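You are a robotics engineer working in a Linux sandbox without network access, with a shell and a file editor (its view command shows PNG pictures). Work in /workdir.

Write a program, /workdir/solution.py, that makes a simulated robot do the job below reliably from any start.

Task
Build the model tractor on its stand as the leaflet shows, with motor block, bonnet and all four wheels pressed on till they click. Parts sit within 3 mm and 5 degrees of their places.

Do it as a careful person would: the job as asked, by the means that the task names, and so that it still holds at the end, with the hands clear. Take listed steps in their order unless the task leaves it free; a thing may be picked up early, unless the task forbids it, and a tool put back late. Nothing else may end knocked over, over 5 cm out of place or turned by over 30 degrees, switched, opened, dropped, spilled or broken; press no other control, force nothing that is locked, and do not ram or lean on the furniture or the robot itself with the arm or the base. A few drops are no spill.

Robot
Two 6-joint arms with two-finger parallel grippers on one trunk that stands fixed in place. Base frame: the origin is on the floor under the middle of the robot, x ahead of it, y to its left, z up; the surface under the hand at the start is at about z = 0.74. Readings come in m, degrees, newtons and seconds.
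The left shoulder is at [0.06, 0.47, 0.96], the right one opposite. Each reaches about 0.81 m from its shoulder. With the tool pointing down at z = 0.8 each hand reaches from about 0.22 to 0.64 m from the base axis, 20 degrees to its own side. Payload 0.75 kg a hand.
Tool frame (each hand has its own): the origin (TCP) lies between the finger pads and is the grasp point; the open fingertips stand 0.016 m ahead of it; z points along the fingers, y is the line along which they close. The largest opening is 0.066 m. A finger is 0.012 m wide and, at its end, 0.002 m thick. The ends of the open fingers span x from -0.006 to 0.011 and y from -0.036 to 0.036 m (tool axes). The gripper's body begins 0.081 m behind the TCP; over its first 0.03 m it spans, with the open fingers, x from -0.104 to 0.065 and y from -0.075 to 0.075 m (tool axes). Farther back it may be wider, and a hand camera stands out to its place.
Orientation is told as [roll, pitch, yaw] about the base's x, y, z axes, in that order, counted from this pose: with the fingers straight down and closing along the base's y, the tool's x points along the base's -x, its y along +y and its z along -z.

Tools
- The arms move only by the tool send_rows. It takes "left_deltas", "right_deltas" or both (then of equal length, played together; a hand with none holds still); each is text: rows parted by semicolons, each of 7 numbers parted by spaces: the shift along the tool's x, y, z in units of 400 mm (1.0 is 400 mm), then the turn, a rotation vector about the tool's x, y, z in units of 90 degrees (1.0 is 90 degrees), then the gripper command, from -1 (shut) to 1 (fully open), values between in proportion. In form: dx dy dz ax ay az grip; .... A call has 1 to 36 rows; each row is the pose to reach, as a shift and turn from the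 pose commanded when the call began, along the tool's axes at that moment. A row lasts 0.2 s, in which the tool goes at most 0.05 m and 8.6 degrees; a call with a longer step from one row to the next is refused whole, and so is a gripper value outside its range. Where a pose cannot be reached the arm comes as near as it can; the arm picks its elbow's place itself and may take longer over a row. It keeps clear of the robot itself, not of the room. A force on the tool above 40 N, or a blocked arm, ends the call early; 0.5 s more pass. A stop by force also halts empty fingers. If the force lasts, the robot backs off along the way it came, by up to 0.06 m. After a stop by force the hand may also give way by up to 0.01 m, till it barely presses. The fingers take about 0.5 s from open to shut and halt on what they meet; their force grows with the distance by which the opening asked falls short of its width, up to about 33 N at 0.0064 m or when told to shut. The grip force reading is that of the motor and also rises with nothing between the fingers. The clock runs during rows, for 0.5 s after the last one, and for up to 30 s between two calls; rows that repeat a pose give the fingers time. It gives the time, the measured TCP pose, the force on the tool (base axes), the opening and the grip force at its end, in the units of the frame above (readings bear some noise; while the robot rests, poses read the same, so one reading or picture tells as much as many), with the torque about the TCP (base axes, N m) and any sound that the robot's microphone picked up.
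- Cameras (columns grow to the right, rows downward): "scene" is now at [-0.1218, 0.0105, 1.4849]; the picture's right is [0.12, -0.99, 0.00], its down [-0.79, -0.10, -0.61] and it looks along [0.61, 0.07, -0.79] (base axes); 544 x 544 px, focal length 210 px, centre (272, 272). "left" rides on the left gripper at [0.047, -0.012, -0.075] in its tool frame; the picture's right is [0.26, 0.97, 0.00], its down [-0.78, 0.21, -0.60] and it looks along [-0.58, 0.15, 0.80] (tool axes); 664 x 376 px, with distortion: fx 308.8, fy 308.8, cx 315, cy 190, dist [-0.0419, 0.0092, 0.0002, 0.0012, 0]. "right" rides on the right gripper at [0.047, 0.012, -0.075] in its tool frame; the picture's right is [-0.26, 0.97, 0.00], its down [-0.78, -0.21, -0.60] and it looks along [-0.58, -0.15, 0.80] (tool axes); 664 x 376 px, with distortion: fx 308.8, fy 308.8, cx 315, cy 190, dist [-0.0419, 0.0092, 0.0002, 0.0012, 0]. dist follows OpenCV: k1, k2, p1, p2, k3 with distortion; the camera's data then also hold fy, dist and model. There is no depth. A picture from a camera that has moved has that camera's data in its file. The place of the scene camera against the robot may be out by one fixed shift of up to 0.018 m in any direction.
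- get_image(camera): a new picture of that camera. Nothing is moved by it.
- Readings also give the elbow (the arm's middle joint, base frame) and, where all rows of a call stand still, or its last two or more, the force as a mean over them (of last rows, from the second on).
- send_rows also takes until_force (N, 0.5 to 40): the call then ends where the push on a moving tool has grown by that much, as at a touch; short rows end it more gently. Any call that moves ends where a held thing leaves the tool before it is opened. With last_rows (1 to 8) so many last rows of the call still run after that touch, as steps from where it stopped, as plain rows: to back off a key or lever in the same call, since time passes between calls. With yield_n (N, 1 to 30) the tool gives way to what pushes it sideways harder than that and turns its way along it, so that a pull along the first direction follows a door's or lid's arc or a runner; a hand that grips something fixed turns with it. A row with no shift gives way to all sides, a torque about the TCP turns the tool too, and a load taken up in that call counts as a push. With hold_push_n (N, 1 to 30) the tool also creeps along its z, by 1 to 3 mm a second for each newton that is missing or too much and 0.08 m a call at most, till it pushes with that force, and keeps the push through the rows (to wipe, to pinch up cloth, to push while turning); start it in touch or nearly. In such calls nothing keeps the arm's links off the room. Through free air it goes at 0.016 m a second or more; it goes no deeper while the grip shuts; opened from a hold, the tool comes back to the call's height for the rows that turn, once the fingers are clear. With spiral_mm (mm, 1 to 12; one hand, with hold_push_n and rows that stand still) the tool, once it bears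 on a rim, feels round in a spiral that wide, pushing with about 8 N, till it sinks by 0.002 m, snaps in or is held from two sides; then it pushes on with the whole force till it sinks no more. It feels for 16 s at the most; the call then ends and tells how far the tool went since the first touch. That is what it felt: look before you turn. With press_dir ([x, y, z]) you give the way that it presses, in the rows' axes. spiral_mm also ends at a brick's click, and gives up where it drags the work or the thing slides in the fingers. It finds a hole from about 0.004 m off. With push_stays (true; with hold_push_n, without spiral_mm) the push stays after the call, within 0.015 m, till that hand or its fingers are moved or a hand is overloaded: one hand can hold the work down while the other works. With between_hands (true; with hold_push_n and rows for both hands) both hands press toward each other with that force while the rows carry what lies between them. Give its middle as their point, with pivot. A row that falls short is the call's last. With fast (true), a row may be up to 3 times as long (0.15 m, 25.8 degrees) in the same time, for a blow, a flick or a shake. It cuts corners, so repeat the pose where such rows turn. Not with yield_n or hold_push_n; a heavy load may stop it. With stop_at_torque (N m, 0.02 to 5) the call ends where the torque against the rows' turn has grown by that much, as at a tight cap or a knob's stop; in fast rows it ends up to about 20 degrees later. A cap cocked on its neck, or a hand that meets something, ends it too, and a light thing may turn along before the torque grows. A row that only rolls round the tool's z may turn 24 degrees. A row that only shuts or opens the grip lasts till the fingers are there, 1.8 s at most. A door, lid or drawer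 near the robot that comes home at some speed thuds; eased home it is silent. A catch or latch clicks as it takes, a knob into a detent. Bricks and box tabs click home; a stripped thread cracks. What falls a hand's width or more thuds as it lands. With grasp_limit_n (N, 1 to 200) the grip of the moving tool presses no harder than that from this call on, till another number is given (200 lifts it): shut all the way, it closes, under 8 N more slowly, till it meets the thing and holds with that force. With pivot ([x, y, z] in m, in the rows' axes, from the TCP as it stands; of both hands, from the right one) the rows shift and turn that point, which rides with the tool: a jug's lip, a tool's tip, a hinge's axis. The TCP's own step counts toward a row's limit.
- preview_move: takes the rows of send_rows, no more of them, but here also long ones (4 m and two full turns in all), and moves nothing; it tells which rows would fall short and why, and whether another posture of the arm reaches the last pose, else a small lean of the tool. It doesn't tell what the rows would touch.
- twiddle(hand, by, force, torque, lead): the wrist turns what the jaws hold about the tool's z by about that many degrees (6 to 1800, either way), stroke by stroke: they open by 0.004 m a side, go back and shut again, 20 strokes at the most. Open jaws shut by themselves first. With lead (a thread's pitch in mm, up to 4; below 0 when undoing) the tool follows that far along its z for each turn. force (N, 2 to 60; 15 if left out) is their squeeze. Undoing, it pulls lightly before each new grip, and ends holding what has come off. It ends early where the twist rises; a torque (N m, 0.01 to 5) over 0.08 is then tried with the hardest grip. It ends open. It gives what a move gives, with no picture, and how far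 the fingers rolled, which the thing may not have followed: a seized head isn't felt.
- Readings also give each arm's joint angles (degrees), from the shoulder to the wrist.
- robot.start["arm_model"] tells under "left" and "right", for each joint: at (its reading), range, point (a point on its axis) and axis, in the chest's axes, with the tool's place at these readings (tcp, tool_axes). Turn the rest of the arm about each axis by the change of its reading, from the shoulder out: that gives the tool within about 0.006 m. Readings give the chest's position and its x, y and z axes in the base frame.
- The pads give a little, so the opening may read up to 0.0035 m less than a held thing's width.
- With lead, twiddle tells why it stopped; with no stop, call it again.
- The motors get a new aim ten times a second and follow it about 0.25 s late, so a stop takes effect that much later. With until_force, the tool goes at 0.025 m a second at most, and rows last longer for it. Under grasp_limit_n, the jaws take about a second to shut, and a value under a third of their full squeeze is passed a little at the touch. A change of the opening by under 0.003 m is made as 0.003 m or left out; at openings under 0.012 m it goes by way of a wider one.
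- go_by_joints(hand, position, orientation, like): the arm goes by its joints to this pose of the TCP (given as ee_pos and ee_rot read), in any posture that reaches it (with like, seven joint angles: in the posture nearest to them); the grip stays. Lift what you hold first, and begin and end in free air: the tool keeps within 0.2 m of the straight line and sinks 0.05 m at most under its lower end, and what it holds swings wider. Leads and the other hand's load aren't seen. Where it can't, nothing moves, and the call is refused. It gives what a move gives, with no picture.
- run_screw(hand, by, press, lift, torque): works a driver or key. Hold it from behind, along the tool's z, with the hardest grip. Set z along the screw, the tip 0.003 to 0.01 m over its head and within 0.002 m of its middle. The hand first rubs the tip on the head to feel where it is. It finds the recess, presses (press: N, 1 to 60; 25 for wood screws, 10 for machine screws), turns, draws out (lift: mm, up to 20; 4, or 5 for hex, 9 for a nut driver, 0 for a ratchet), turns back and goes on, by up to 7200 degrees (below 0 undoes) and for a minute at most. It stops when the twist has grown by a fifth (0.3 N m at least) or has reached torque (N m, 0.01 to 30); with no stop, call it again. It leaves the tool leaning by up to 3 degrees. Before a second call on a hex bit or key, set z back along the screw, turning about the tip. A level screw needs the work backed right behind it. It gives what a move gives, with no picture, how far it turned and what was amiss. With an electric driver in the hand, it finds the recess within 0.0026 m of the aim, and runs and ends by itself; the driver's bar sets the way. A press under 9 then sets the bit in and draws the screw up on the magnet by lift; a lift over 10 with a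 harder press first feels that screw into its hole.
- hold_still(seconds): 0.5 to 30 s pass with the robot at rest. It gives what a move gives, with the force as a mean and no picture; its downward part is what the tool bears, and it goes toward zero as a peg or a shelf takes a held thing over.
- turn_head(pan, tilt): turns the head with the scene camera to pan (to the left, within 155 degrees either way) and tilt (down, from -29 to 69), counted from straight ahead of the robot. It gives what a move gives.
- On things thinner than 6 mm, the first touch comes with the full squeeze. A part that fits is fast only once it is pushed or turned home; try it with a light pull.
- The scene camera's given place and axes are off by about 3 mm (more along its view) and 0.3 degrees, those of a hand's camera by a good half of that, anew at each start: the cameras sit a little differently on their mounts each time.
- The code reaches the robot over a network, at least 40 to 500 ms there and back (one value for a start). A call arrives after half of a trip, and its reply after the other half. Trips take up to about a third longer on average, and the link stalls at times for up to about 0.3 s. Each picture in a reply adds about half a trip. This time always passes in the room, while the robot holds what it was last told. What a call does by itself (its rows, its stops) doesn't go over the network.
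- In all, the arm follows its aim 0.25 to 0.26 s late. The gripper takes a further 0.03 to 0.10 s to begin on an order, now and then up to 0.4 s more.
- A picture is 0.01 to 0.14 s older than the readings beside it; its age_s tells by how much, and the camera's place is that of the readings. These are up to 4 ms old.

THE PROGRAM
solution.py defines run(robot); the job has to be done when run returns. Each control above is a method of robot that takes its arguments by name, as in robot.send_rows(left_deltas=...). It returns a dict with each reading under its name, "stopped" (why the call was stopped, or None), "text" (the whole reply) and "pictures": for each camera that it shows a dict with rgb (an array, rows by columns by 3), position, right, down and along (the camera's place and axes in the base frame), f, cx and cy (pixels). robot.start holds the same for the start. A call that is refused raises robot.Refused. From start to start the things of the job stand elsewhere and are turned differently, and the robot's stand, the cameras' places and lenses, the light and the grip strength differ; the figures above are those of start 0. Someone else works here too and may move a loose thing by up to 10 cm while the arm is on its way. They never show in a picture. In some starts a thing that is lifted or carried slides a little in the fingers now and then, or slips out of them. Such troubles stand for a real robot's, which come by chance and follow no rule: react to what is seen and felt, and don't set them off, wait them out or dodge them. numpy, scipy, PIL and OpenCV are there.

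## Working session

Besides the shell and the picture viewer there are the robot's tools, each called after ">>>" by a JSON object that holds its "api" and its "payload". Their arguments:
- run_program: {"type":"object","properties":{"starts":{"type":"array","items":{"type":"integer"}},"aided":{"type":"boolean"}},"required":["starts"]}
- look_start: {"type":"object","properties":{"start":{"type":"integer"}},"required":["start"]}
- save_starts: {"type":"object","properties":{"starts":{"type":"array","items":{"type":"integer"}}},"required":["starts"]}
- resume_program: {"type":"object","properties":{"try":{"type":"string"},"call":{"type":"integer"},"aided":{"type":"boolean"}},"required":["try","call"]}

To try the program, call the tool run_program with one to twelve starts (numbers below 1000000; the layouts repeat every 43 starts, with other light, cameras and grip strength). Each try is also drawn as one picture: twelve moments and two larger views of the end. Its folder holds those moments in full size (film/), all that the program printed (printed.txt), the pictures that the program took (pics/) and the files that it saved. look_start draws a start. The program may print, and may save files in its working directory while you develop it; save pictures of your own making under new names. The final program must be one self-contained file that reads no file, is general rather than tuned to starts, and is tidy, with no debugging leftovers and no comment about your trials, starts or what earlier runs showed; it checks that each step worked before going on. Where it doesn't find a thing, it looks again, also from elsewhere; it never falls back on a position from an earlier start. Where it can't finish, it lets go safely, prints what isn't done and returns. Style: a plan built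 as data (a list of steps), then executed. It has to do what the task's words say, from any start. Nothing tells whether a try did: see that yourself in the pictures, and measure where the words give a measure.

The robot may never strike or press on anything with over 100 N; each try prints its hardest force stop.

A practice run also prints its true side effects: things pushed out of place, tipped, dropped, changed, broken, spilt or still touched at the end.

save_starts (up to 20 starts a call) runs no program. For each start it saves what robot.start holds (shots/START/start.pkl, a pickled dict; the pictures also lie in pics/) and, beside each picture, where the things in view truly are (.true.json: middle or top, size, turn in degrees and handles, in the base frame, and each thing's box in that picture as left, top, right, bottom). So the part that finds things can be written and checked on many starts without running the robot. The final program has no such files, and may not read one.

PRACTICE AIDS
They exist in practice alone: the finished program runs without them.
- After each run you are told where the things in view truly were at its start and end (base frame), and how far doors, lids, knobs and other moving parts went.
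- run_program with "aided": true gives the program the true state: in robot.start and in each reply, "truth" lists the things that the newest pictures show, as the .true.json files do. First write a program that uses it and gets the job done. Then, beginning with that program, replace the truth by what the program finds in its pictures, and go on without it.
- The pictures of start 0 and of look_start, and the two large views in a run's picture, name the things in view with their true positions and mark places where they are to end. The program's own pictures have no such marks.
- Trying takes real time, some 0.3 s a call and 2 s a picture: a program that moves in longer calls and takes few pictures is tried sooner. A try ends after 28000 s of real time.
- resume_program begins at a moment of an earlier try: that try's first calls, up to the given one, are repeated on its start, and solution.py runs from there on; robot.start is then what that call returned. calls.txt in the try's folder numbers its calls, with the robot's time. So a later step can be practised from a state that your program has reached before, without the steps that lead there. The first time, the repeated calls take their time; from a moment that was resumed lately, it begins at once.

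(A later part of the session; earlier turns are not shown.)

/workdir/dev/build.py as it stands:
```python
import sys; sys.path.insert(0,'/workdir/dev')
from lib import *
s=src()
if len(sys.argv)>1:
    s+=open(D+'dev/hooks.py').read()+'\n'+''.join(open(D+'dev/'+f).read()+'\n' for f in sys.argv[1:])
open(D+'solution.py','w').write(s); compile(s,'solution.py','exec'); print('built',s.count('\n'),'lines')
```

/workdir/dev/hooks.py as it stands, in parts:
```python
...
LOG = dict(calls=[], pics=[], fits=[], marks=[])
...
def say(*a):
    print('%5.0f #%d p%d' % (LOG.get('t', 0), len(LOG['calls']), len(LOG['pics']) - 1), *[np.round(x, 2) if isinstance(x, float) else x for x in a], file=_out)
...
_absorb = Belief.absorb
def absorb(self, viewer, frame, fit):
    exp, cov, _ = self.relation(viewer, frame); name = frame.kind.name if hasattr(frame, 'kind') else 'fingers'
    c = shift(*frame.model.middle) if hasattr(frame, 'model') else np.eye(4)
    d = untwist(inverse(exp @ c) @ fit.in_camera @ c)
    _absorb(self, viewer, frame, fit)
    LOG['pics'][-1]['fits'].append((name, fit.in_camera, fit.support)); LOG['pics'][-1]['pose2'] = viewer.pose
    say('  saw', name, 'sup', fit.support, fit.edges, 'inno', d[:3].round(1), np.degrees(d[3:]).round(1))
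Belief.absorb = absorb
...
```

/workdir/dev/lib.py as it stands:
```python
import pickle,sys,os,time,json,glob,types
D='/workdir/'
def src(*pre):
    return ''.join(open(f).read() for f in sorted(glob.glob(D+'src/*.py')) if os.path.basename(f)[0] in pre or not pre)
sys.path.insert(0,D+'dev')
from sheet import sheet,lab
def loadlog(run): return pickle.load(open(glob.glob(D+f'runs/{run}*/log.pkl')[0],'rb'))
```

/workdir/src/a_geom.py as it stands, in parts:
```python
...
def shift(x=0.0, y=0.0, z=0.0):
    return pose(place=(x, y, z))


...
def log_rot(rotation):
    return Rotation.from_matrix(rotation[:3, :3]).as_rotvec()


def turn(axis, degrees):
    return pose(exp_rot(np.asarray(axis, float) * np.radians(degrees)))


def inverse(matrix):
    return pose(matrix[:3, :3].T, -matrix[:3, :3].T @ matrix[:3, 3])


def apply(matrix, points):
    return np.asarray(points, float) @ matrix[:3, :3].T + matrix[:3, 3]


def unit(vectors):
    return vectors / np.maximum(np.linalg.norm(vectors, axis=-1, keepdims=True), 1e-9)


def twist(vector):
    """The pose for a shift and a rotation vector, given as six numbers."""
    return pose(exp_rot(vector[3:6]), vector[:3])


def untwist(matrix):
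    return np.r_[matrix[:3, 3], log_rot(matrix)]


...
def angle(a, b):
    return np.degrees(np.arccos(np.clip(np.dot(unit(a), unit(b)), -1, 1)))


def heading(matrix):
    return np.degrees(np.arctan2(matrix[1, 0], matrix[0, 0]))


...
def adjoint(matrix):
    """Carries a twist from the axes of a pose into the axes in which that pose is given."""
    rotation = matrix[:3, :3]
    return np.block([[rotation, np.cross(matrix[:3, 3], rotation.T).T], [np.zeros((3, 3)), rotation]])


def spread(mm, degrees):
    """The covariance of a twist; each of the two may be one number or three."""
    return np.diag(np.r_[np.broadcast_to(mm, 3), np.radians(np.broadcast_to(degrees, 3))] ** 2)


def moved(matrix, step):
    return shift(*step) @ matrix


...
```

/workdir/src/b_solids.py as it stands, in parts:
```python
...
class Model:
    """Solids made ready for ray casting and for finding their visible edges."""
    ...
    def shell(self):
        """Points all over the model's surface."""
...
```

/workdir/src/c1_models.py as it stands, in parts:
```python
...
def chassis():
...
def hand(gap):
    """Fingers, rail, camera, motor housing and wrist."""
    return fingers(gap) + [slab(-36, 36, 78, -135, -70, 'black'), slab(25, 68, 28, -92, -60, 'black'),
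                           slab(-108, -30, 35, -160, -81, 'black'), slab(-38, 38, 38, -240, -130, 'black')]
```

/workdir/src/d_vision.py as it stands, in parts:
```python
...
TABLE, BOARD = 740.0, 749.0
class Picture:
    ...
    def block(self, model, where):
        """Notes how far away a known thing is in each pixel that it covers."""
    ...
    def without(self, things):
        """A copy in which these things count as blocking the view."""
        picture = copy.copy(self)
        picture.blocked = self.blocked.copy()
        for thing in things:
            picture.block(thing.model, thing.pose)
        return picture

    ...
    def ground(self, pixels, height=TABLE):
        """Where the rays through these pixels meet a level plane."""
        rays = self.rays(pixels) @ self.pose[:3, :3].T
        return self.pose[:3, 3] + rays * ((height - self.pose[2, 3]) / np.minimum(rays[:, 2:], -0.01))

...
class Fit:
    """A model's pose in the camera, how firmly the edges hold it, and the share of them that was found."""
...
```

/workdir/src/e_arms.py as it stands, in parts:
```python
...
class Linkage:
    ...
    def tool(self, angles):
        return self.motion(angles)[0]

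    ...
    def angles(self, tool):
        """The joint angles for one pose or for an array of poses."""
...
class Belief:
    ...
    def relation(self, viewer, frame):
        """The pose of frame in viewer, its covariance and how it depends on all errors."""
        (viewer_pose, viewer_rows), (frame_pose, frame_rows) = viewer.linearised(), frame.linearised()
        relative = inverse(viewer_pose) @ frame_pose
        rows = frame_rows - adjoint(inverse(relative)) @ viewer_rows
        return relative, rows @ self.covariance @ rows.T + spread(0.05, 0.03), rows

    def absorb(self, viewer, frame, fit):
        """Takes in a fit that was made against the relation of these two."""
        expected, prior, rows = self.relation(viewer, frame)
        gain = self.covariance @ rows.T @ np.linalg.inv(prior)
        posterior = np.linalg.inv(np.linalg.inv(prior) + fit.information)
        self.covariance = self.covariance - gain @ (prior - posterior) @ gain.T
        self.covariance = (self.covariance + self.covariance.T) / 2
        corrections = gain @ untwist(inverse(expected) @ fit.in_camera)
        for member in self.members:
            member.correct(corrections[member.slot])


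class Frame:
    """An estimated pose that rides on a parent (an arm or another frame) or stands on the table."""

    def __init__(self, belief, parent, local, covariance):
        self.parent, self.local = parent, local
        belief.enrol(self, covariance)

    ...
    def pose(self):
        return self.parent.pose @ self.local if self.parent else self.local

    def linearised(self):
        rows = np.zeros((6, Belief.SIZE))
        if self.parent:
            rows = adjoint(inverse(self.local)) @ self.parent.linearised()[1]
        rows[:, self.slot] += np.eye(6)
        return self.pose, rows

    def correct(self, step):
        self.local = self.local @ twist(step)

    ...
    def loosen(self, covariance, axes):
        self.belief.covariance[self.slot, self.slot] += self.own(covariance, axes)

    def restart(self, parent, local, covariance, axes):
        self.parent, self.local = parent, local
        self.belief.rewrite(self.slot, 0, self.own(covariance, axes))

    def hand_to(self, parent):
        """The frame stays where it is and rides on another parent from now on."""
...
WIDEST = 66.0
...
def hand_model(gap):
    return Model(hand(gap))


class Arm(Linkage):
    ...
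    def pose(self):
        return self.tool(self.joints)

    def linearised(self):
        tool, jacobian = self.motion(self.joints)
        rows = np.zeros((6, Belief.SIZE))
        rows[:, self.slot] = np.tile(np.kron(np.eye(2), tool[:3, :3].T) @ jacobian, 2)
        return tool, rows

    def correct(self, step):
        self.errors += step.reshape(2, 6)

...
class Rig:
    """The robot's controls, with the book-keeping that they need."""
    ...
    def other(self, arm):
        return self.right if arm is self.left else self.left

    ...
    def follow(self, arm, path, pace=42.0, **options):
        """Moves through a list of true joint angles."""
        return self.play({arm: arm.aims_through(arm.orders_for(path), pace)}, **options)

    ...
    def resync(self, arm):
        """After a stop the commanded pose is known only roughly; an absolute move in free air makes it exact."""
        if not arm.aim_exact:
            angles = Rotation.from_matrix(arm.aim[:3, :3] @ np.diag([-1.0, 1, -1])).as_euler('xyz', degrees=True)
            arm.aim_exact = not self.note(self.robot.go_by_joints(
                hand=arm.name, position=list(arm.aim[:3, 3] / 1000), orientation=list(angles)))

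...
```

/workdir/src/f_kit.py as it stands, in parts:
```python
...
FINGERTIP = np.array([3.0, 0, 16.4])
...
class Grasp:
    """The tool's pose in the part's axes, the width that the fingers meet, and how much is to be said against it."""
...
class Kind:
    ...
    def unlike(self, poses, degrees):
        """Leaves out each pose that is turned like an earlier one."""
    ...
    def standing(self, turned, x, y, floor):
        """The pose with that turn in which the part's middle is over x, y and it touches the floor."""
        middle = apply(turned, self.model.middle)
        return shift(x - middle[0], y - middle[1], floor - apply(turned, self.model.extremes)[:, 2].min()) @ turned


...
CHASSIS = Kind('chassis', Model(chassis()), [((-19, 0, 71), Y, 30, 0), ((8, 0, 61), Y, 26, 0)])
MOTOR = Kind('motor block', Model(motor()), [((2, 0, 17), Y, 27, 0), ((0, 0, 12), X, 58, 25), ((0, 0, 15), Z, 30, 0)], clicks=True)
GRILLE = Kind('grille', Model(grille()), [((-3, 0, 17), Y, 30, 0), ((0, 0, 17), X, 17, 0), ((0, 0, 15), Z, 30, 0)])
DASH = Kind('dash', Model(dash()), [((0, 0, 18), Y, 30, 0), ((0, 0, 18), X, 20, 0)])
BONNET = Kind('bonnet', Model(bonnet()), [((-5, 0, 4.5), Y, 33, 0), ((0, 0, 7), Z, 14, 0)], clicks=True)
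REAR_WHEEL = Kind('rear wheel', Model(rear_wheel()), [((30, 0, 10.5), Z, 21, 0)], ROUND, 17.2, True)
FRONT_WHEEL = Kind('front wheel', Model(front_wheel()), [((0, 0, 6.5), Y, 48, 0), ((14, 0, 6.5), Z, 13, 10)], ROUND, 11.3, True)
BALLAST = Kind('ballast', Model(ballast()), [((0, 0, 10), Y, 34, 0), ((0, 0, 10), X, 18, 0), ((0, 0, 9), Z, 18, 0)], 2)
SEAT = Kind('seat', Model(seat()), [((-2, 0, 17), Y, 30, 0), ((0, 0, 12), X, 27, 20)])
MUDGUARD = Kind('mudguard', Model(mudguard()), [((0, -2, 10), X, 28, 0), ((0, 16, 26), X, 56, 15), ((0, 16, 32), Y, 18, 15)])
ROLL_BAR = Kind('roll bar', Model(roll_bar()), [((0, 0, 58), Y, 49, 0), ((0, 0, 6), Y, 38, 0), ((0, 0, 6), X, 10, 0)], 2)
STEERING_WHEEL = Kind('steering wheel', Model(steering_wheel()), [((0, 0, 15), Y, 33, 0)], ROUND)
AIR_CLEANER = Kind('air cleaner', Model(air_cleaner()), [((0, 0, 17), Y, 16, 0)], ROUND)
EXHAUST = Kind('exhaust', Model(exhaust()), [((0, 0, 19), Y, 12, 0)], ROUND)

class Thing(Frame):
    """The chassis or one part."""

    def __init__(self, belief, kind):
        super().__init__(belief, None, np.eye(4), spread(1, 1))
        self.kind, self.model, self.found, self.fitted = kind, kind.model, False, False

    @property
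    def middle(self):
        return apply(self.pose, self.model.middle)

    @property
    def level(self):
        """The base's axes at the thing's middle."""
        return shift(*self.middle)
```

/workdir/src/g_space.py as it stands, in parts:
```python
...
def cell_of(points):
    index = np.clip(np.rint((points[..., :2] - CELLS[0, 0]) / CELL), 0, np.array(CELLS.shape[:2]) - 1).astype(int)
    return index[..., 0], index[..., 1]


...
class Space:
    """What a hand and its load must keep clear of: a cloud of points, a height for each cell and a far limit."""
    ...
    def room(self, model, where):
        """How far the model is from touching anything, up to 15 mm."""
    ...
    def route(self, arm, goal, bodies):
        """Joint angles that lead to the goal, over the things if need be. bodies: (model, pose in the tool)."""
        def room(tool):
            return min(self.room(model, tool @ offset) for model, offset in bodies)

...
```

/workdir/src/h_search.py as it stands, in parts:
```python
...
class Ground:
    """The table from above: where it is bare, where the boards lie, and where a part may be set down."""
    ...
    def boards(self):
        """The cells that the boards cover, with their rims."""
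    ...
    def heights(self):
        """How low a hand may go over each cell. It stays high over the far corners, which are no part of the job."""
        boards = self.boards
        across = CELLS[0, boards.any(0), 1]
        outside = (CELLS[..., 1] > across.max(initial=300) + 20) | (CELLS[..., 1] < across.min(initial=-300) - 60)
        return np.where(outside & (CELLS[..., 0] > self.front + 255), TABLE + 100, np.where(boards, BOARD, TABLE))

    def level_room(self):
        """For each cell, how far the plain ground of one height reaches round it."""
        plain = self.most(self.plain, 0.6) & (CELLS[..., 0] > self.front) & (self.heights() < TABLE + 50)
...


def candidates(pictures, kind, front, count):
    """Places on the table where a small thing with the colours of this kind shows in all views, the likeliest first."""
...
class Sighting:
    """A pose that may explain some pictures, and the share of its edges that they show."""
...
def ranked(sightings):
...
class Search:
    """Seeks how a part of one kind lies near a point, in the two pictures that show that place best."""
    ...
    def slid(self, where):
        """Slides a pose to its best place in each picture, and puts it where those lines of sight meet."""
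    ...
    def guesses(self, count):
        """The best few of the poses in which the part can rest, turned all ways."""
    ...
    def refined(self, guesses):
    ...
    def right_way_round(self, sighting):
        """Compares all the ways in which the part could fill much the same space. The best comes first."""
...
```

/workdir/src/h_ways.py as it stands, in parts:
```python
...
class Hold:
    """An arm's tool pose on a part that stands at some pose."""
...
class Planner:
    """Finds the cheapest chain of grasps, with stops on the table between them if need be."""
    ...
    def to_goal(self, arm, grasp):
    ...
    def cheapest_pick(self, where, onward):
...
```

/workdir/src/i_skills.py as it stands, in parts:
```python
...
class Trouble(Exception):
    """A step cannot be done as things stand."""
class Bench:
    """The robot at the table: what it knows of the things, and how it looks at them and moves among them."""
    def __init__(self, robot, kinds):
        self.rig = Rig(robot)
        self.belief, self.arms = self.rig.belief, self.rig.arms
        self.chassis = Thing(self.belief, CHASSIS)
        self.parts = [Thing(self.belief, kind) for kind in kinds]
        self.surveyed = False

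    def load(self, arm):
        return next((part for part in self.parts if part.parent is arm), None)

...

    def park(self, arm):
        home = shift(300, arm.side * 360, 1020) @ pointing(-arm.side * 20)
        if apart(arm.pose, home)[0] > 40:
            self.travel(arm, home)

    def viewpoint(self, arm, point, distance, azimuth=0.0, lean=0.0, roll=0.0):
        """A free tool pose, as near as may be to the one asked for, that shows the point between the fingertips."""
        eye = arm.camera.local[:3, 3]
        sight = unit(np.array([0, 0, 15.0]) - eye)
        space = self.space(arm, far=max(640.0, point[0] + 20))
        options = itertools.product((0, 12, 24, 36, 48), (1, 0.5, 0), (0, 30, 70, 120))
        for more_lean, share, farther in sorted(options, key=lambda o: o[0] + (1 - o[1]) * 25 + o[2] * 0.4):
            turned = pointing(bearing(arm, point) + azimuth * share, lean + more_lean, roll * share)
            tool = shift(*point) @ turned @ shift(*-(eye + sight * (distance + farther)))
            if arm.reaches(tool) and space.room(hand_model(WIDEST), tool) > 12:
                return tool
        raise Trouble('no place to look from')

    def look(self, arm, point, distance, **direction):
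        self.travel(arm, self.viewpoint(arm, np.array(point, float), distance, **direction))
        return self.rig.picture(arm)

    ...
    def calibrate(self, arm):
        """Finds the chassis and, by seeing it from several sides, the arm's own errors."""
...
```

```bash
cd /workdir && python3 - <<'EOF'
p='/workdir/src/e_arms.py'; s=open(p).read()
s=s.replace('''        (viewer_pose, viewer_rows), (frame_pose, frame_rows) = viewer.linearised(), frame.linearised()
''','''        viewer_pose, viewer_rows = viewer.linearised() if viewer else (np.eye(4), np.zeros((6, self.SIZE)))
        frame_pose, frame_rows = frame.linearised()
''')
s=s.replace('''            member.correct(corrections[member.slot])
''','''            member.correct(corrections[member.slot])

    def constrain(self, viewer, frame, jacobian, misses, spreads):
        """Takes in that some measures of the frame's pose in viewer should grow by misses."""
        expected, prior, _ = self.relation(viewer, frame)
        weighted = np.transpose(jacobian) / np.square(spreads)
        step = np.linalg.solve(np.linalg.inv(prior) + weighted @ jacobian, weighted @ misses)
        self.absorb(viewer, frame, Fit(expected @ twist(step), weighted @ jacobian, 1.0, 0))
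''')
open(p,'w').write(s)
p='/workdir/dev/hooks.py'; s=open(p).read()
s=s.replace("    _absorb(self, viewer, frame, fit)\n","    _absorb(self, viewer, frame, fit)\n    if not fit.edges: return\n")
s=s.replace("say('  saw', name,","say('  saw', viewer.parent.name[0], name,")
open(p,'w').write(s)

p='/workdir/src/i_skills.py'; s=open(p).read()
s=s.replace("        self.surveyed = False\n","        self.ground, self.floor, self.far = Ground(), np.full(CELLS.shape[:2], TABLE + 100), 640.0\n")
a=s.index("    def load(self, arm):"); b=s.index("    def park(")
s=s[:a]+'''    @property
    def things(self):
        """All that is known to stand somewhere; fitted parts count as part of the chassis."""
        return [thing for thing in (self.chassis, *self.parts) if thing.found and not thing.fitted]

    def load(self, arm):
        return next((thing for thing in self.things if thing.parent is arm), None)

    def space(self, without, hand=None, far=0.0):
        clouds = [apply(thing.pose, thing.model.shell) for thing in self.things if thing is not without]
        if hand:
            clouds.append(apply(hand.pose, hand_model(WIDEST).shell[::3]))
        return Space(clouds, self.floor, max(far, self.far))

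    def move(self, arm, path, pace, **options):
        """Moves through tool poses. True if the motion was stopped."""
        stopped = self.rig.follow(arm, [arm.angles(tool) for tool in path], pace, **options)
        self.check_load(arm)
        return stopped

    def check_load(self, arm):
        load = self.load(arm)
        if load and arm.gap < load.held_gap - 7:
            load.hand_to(None)
            load.found = False
            raise Trouble(f'the {load.kind.name} slipped out of the fingers')

    def travel(self, arm, goal):
        self.rig.resync(arm)
        load = self.load(arm)
        bodies = [(hand_model(round(max(arm.gap, arm.opening))), np.eye(4))] + ([(load.model, load.local)] if load else [])
        far = max(arm.pose[0, 3], goal[0, 3]) + 40
        path = self.space(load, self.rig.other(arm), far).route(arm, goal, bodies)
        if path is None:
            raise Trouble('there is no free way for the hand')
        arm.trim = np.zeros(6)
        if self.move(arm, [arm.tool(joints) for joints in path], 30.0 if load else 42.0):
            raise Trouble('the hand met something on its way')

'''+s[b:]
s=s.replace("space = self.space(arm, far=max(640.0, point[0] + 20))","space = self.space(self.load(arm), self.rig.other(arm), point[0] + 20)")
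s=s.replace('''        self.travel(arm, self.viewpoint(arm, np.array(point, float), distance, **direction))
''','''        viewpoint = self.viewpoint(arm, np.array(point, float), distance, **direction)
        if arm.opening < WIDEST:
            self.rig.grip(arm, WIDEST)
        self.travel(arm, viewpoint)
''')
s+='''
    def survey(self):
        """Looks over both sides of the table, maps it, and finds the parts that are still to be fitted."""
        pictures = []
        for arm in self.arms[::-1]:
            self.park(self.rig.other(arm))
            for x, y in ((370, 90), (470, 170), (610, 160), (600, 340), (460, 370), (310, 400), (300, 230)):
                pictures.append(self.look(arm, (x, arm.side * y, BOARD), 270).without(self.things))
                self.ground.add(pictures[-1])
        self.floor, self.far = self.ground.heights(), self.ground.front + 385
        for part in sorted(self.parts, key=lambda part: EASIEST_FIRST.index(part.kind)):
            if not part.found and self.spot(part, pictures):
                for picture in pictures:
                    picture.block(part.model, part.pose)

    def spot(self, part, pictures, near=None):
        """Seeks a part anywhere in these pictures."""
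        sightings = []
        for point in candidates(pictures, part.kind, self.ground.front, 9):
            search = Search(pictures, part.kind, point)
            if search.pictures and (near is None or np.linalg.norm((point - near)[:2]) < 160):
                sightings = ranked(sightings + [search.refined(search.guesses(2))])
                if sightings[0].support > 0.36:
                    break
        part.found = bool(sightings) and sightings[0].support > 0.2
        if part.found:
            part.restart(None, sightings[0].pose, spread(4, 6), sightings[0].pose)
        return part.found

    def nearer_arm(self, point):
        return min(self.arms, key=lambda arm: np.linalg.norm(arm.shoulder - point))

    def inspect(self, part):
        """Makes sure from two close pictures how a part lies. False if it is not where it was last seen."""
        arm, point = self.nearer_arm(part.middle), part.middle
        self.park(self.rig.other(arm))
        others = [thing for thing in self.things if thing is not part]
        distance = 135 + part.model.reach
        pictures = [self.look(arm, point, distance, azimuth=azimuth, lean=lean).without(others)
                    for azimuth, lean in ((arm.side * 40, 18), (-arm.side * 25, 3))]
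        search = Search(pictures, part.kind, point)
        if len(search.pictures) < 2:
            return False
        best = search.right_way_round(search.refined([Sighting(0, part.pose), *search.guesses(5)]))[0]
        if best.support < 0.22:
            return False
        part.restart(arm.camera, inverse(arm.camera.pose) @ best.pose, spread(1.2, 1.5), best.pose @ shift(*part.model.middle))
        part.hand_to(None)
        self.measure(arm, pictures[-1], part, spans=(3, 2, 2), least=0.2)
        self.settle(part)
        return True

    def settle(self, thing):
        """Takes in that a thing's lowest point touches the table or a board."""
        foot = min(thing.model.extremes, key=lambda point: apply(thing.pose, point)[2])
        at, up = apply(thing.pose, foot), thing.pose[2, :3]
        levels = {min(BOARD, self.floor[cell_of(at + step * 9)]) for step in (X, -X, Y, -Y)}
        miss = min((level - at[2] for level in levels), key=abs)
        if abs(miss) < 6:
            self.belief.constrain(None, thing, [np.r_[up, np.cross(foot, up)]], [miss], [0.8])

    def locate(self, part):
        """Finds a part where it was, else round about, else anywhere on the table."""
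        if part.found and self.inspect(part):
            return
        point, part.found = np.r_[part.middle[:2], BOARD], False
        if np.linalg.norm(point[:2]) > 100:
            arm = self.nearer_arm(point)
            self.park(self.rig.other(arm))
            pictures = [self.look(arm, point + step, 280).without(self.things) for step in 65 * np.array([X, Y, -X, -Y])]
            if self.spot(part, pictures, point) and self.inspect(part):
                return
        part.found = False
        self.survey()
        if not (part.found and self.inspect(part)):
            part.found = False
            raise Trouble(f'the {part.kind.name} is not to be seen')
'''
open(p,'w').write(s)
p='/workdir/src/f_kit.py'; s=open(p).read()
s=s.replace('''

class Thing(Frame):''','''EASIEST_FIRST = [REAR_WHEEL, FRONT_WHEEL, BONNET, MUDGUARD, DASH, BALLAST, AIR_CLEANER, SEAT, MOTOR, ROLL_BAR, STEERING_WHEEL,
                 GRILLE, EXHAUST]


class Thing(Frame):''')
s=s.replace("kind, kind.model, False, False\n","kind, kind.model, False, False\n        self.held_gap = 0.0\n")
open(p,'w').write(s)
EOF
cat > src/j_build.py <<'EOF'


# ---------------------------------------------------------------- handling the parts


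def sideways(vector, way):
    return np.linalg.norm(vector - way * (vector @ way))


class Builder(Bench):
    """Picks parts up, turns them over on the table where it must, and puts them on the tractor."""

    def approach(self, arm, goal, back, point, tolerance, tries=3):
        """Comes to a pose from a little way back, again and again till the point in the tool is off by little."""
        for attempt in range(tries):
            self.move(arm, [moved(goal, back), moved(goal, back), goal], 10.0)
            miss = apply(arm.pose, point) - apply(goal, point)
            if sideways(miss, unit(back)) < tolerance and np.linalg.norm(miss) < 2.5:
                return True
            arm.trim = arm.trim + np.clip(arm.angles(goal) - arm.joints, -0.04, 0.04) * (0.6 if attempt else 0.9)
        return False

    def pick(self, part, hold):
        arm, grasp = hold.arm, inverse(part.pose) @ hold.tool
        self.park(self.rig.other(arm))
        space = self.space(part, far=part.middle[0] + 30)
        arm.opening = max((min(WIDEST, hold.width + more) for more in (20, 14, 8)),
                          key=lambda gap: min(4, space.room(hand_model(gap), hold.tool)))
        self.travel(arm, hold.tool @ shift(z=-30))
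        part.loosen(spread((1, 1, 0.2), (0.3, 0.3, 1)), part.level)
        if not self.measure(arm, self.rig.picture(arm), part, least=0.2):
            raise Trouble(f'the {part.kind.name} is no longer where it was')
        goal = part.pose @ grasp
        self.approach(arm, goal @ shift(z=-14), -goal[:3, 2] * 16, FINGERTIP, 1.2)
        self.move(arm, [goal], 5.0)
        if np.linalg.norm(arm.pose[:3, 3] - goal[:3, 3]) > 5:
            self.move(arm, [goal @ shift(z=-30)], 10.0)
            raise Trouble(f'the fingers did not get round the {part.kind.name}')
        self.rig.grip(arm, 0)
        if not -6 < arm.gap - hold.width < 4:
            self.let_go(arm, hold.width + 8)
            raise Trouble(f'the fingers did not close on the {part.kind.name} as they should')
        self.take_over(arm, part, grasp)
        self.move(arm, [moved(goal, Z * 30)], 8.0)
        self.watch_load(arm)

    def take_over(self, arm, part, grasp):
        """The fingers have centred the part and squared it with their pads."""
        part.hand_to(arm)
        part.held_gap = arm.gap
        part.loosen(spread((0.6, 4, 0.6), (5, 2, 5)), arm.pose @ shift(*FINGERTIP))
        contact = grasp @ shift(*FINGERTIP)
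        misses = -untwist(shift(*-FINGERTIP) @ part.local @ contact)
        self.belief.constrain(arm, part, adjoint(inverse(contact))[[1, 3, 5]], misses[[1, 3, 5]], (0.3, 0.02, 0.02))

    def watch_load(self, arm, picture=None):
        """Sees how the part sits in the fingers now, even if it has slid."""
        part, picture = self.load(arm), picture or self.rig.picture(arm)
        tips = arm.pose @ shift(*FINGERTIP)
        part.loosen(spread((0.5, 0.1, 0.5), (0.3, 1.5, 0.3)), tips)
        if self.measure(arm, picture, part, least=0.25):
            return True
        part.loosen(spread((4, 0.5, 4), (2, 12, 2)), tips)
        starts = [inverse(arm.camera.pose) @ tips @ shift(x, 0, z) @ turn(Y, degrees) @ inverse(tips) @ part.pose
                  for x, z, degrees in itertools.product((-4, 0, 4), (0, 5), (-14, 0, 14))]
        return self.measure(arm, picture, part, starts, least=0.18)

    def let_go(self, arm, opening, parent=None):
        load = self.load(arm)
        if load:
            load.hand_to(parent)
            load.loosen(spread(1.5, 3), load.level)
        self.rig.grip(arm, opening)
        self.move(arm, [arm.pose @ shift(z=-30)], 10.0)

    def put(self, part, hold):
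        arm = hold.arm
        self.park(self.rig.other(arm))
        self.travel(arm, moved(hold.where @ inverse(part.local), Z * 25))
        self.watch_load(arm)
        goal = hold.where @ inverse(part.local)
        self.approach(arm, moved(goal, Z * 7), Z * 18, FINGERTIP, 2.0)
        self.move(arm, [moved(goal, -Z * 2.5)], 3.0)
        self.let_go(arm, hold.width + 8)

    def stops_for(self, part):
        """Poses on plain ground, well away from everything, in which the part would rest safely."""
        clear = np.ones(CELLS.shape[:2], np.uint8)
        clear[cell_of(self.space(part).points)] = 0
        level, clear = self.ground.level_room(), cv2.distanceTransform(clear, cv2.DIST_L2, 5) * CELL
        worth = np.minimum(level - 0.8 * part.model.reach, 15) + np.minimum(clear - part.model.reach, 45)
        worth[(level < 0.8 * part.model.reach + 4) | (clear < part.model.reach + 12) | (abs(CELLS[..., 1]) > 400)
              | (abs(CELLS[..., 0] - self.ground.front - 200) > 145)] = 0
        for _ in range(12):
            cell = np.unravel_index(worth.argmax(), worth.shape)
            if worth[cell] <= 0:
                break
            for lying, tipping in part.kind.rests:
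                for turned in part.kind.unlike([turn(Z, yaw) @ lying for yaw in range(0, 360, 20)] if tipping > 8.5 else [], 7):
                    yield part.kind.standing(turned, *CELLS[cell], self.floor[cell]), 250 / tipping + (60 - worth[cell]) / 3
            worth[np.linalg.norm(CELLS - CELLS[cell], axis=2) < 80] = 0

    def planner(self, part, goals, stops):
        return Planner(self.arms, part.kind, goals, stops, self.space(part, far=part.middle[0] + 30))

    def held_by(self, part, width):
        return Grasp(inverse(part.local), width, 0.0)

    def fetch(self, part, place):
        """Gets the part into a hand so that it can be put on its place, and gives that hold."""
        for _ in range(4):
            self.locate(part)
            planner = self.planner(part, [self.chassis.pose @ place], lambda: self.stops_for(part))
            hold = planner.pick(part.pose)
            if hold.arm is None:
                raise Trouble(f'there is no way to take the {part.kind.name}')
            self.pick(part, hold)
            grasp = self.held_by(part, hold.width)
            last = planner.to_goal(hold.arm, grasp)
            if last.arm:
                return last
            stop = planner.stop(hold.arm, grasp)
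            self.put(part, stop if stop.arm else replace(hold, where=hold.tool @ part.local))
        raise Trouble(f'the {part.kind.name} could not be brought into a usable grip')

    def watch_chassis(self, arm, picture, part):
        self.chassis.loosen(spread((0.2, 0.2, 0), (0, 0, 0.1)), self.chassis.pose)
        return self.measure(arm, picture.without([part]), self.chassis, spans=(10, 6, 4, 3, 2, 2))

    def watch_fitting(self, arm, part):
        """Measures the held part against the chassis, from its own hand and from the other one."""
        picture = self.rig.picture(arm)
        seen = self.watch_load(arm, picture), self.watch_chassis(arm, picture, part)
        witness = self.rig.other(arm)
        picture = self.rig.picture(witness)
        return seen + (self.watch_chassis(witness, picture, part),
                       self.measure(witness, picture, part, spans=(5, 3, 2, 2), others=[self.chassis]))

    def insert(self, part, hold):
        arm, kind = hold.arm, part.kind
        place, way = inverse(self.chassis.pose) @ hold.where, hold.where[:3, 2]

        def tool_at(height):
            return self.chassis.pose @ place @ shift(z=height) @ inverse(part.local)

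        def offset():
            return inverse(self.chassis.pose @ place) @ part.pose

        self.travel(arm, tool_at(kind.travel + 18))
        witness = self.rig.other(arm)
        self.travel(witness, self.viewpoint(witness, hold.where[:3, 3] + way * 15, 190, lean=28))
        self.watch_fitting(arm, part)
        self.approach(arm, tool_at(kind.travel + 3), way * 15, part.local[:3, 3], 0.8, 2)
        self.watch_fitting(arm, part)
        if np.linalg.norm(offset()[:2, 3]) > 0.45:
            self.approach(arm, tool_at(kind.travel + 3), way * 15, part.local[:3, 3], 0.45, 4)
        self.push_home(arm, part, tool_at, offset)
        self.let_go(arm, hold.width + 8, self.chassis)
        return place

    def attach(self, part, place):
        part.fitted = True
        self.chassis.model = Model(self.chassis.model.solids + [solid.at(place) for solid in part.model.solids])
EOF
cat > dev/hooks2.py <<'EOF'
NAMES={'grey motor block':MOTOR,'radiator grille':GRILLE,'dash and fuel tank':DASH,'teal bonnet':BONNET,'rear tractor wheel':REAR_WHEEL,'front tractor wheel':FRONT_WHEEL,'front ballast':BALLAST,'brown tractor seat':SEAT,'mudguard':MUDGUARD,'roll bar':ROLL_BAR,'steering wheel':STEERING_WHEEL,'air cleaner':AIR_CLEANER,'exhaust stack':EXHAUST,'tractor chassis on its stand':CHASSIS}
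def brief(x):
    if isinstance(x,Thing): return f'{x.kind.name}@{x.middle.round()} tilt{angle(x.pose[:3,2],Z):.0f} yaw{heading(x.pose):.0f}'
    if isinstance(x,Arm): return x.name
    if isinstance(x,Hold): return f'Hold({x.cost:.0f} {x.arm.name} w{x.width} tcp{x.tool[:3,3].round()} z{x.tool[:3,2].round(2)} x{x.tool[:3,0].round(1)} inpart z{(inverse(x.where)@x.tool)[:3,2].round(1)} y{(inverse(x.where)@x.tool)[:3,1].round(1)} p{(inverse(x.where)@x.tool)[:3,3].round()})' if x.arm else 'NOHOLD'
    if isinstance(x,(bool,np.bool_,float,int,str)): return str(x)
    if isinstance(x,tuple): return ','.join(map(brief,x))
    return ''
def traced(cls,name,before=True):
    f=getattr(cls,name)
    def g(self,*a,**k):
        t=time.process_time()
        if before: say('>',name,*[brief(x) for x in a])
        try: r=f(self,*a,**k)
        except Trouble as e: say('!',name,e); raise
        say('<',name,brief(r),*[brief(x) for x in a if isinstance(x,Thing)],'cpu%.1f'%(time.process_time()-t)); return r
    setattr(cls,name,g)
for n in('pick','put','insert','inspect','survey'): traced(Builder,n)
for n in('spot',): traced(Builder,n,False)
for n in('pick','stop'): traced(Planner,n,False)
traced(Builder,'planner',False)
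_measure=Bench.measure
def measure(self,arm,picture,thing,*a,**k):
    LOG['pics'][picture.number].setdefault('tried',[]).append((thing.kind.name,inverse(arm.camera.pose)@thing.pose,[(p.kind.name,p.place) for p in self.parts if p.fitted] if thing is self.chassis else []))
    r=_measure(self,arm,picture,thing,*a,**k)
    if not r: say('  NOT SEEN',arm.name,thing.kind.name)
    return r
Bench.measure=measure
_attach=Builder.attach
def attach(self,part,place): part.place=place; _attach(self,part,place)
Builder.attach=attach
_approach=Builder.approach
def approach(self,arm,goal,back,point,tol,tries=3):
    n=len(LOG['calls']); r=_approach(self,arm,goal,back,point,tol,tries); say('  approach',r,len(LOG['calls'])-n,apply(arm.pose,point)-apply(goal,point)); return r
Builder.approach=approach
_grip=Rig.grip
def grip(self,arm,o): _grip(self,arm,o); say('  grip',o,'gap',arm.gap,self.reply[arm.name+'_finger_force'])
Rig.grip=grip
def truth_of(robot,kind): return [(np.array(t['centre'])*1000,t.get('yaw'),t.get('tilt')) for t in robot.truth if NAMES.get(t['name']) is kind]
EOF
cat > dev/x2.py <<'EOF'
def push_home(self,arm,part,tool_at,offset):
    k=part.kind
    def tell(h): o=offset(); say('  push',h,o[:3,3],np.degrees(log_rot(o)).round(1),'F',arm.force,'gap',arm.gap)
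    tell('start')
    for h in [k.travel-1,k.travel-4,0,-2]+([-5,-8,-11] if k.clicks else []):
        st=self.move(arm,[tool_at(h)],2.0); tell(h)
        if st or 'click' in self.rig.reply['text'].lower(): break
    self.watch_fitting(arm,part); tell('seen')
    if k.clicks: self.move(arm,[tool_at(-1)],3.0)
Builder.push_home=push_home
def move_stand(b):
    c=b.chassis; boards=b.ground.boards; lane=~boards[cell_of(np.array([b.ground.front+150,0]))[0]]&(abs(CELLS[0,:,1])<220)
    ys=CELLS[0,lane,1]; y=ys.mean(); say('lane',ys.min(),ys.max(),'front',b.ground.front)
    yaw=180 if abs(heading(c.pose))>90 else 0
    goal=shift(b.ground.front+108,y,TABLE)@turn(Z,yaw)
    pl=b.planner(c,[goal],lambda:[]); hold=pl.cheapest_pick(c.pose,pl.finish); say(brief(hold))
    b.pick(c,hold); say('F',hold.arm.force); b.put(c,replace(hold,where=goal))
    w=shift(*c.pose[:2,3],TABLE)@turn(Z,heading(c.pose)); c.restart(None,w,spread((4,4,.4),(.05,.05,2)),w)
    for arm in b.arms:
        b.park(b.rig.other(arm))
        for d in(dict(),dict(azimuth=arm.side*40,lean=25)): b.measure(arm,b.look(arm,c.middle,200,**d),c,spans=(14,10,8,5,3,2,2))
@guarded
def run(robot):
    b=Builder(robot,[s.kind for s in PLAN for _ in s.places])
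    for arm in b.arms: b.calibrate(arm)
    b.survey()
    move_stand(b)
    for step in PLAN[:4]:
        part=next(p for p in b.parts if p.kind is step.kind)
        hold=b.fetch(part,step.places[0]); place=b.insert(part,hold)
        for arm in (hold.arm,b.rig.other(hold.arm)):
            pic=b.rig.picture(arm); b.watch_chassis(arm,pic,part); b.measure(arm,pic,part,others=[b.chassis])
        o=inverse(place)@part.local; say('RESULT',part.kind.name,o[:3,3],np.degrees(log_rot(o)),truth_of(robot,part.kind),truth_of(robot,CHASSIS))
        b.attach(part,step.places[0])
        if o[2,3]>3: break
    for arm in b.arms: b.park(arm)
EOF
python3 dev/build.py hooks2.py x2.py
```

```text
built 2017 lines
```

```bash
cd /workdir && wc -l src/* dev/*.py && cat dev/build.py
```

```text
   109 src/a_geom.py
   165 src/b_solids.py
    27 src/c0_colours.py
   147 src/c1_models.py
   239 src/d_vision.py
   317 src/e_arms.py
   126 src/f_kit.py
    68 src/g_space.py
   174 src/h_search.py
   105 src/h_ways.py
   219 src/i_skills.py
   163 src/j_build.py
    33 src/k_plan.py
    84 dev/ba.py
    33 dev/ba0.py
    40 dev/basic.py
     6 dev/build.py
    17 dev/cr2.py
    20 dev/crops.py
    18 dev/d1.py
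    14 dev/d2.py
    23 dev/d3.py
    22 dev/d4.py
    19 dev/d5.py
    10 dev/d6.py
    19 dev/det.py
    16 dev/e1.py
    26 dev/e2.py
    36 dev/e3.py
    34 dev/e4.py
    23 dev/f1.py
    17 dev/f2.py
    36 dev/f3.py
    22 dev/f4.py
    44 dev/f5.py
    33 dev/f6.py
    22 dev/f7.py
    12 dev/g1.py
    47 dev/g2.py
    11 dev/g3.py
    16 dev/h1.py
    18 dev/h2.py
     9 dev/h3.py
    47 dev/hooks.py
    39 dev/hooks2.py
    92 dev/kin.py
     7 dev/lib.py
    88 dev/models0.py
    12 dev/mont.py
     5 dev/sh2.py
    13 dev/sheet.py
    16 dev/t1.py
    25 dev/t2.py
     8 dev/t3.py
     5 dev/t4.py
    16 dev/tab.py
    11 dev/tab2.py
    30 dev/x1.py
    36 dev/x2.py
  3089 total
import sys; sys.path.insert(0,'/workdir/dev')
from lib import *
s=src()
if len(sys.argv)>1:
    s+=open(D+'dev/hooks.py').read()+'\n'+''.join(open(D+'dev/'+f).read()+'\n' for f in sys.argv[1:])
open(D+'solution.py','w').write(s); compile(s,'solution.py','exec'); print('built',s.count('\n'),'lines')
```

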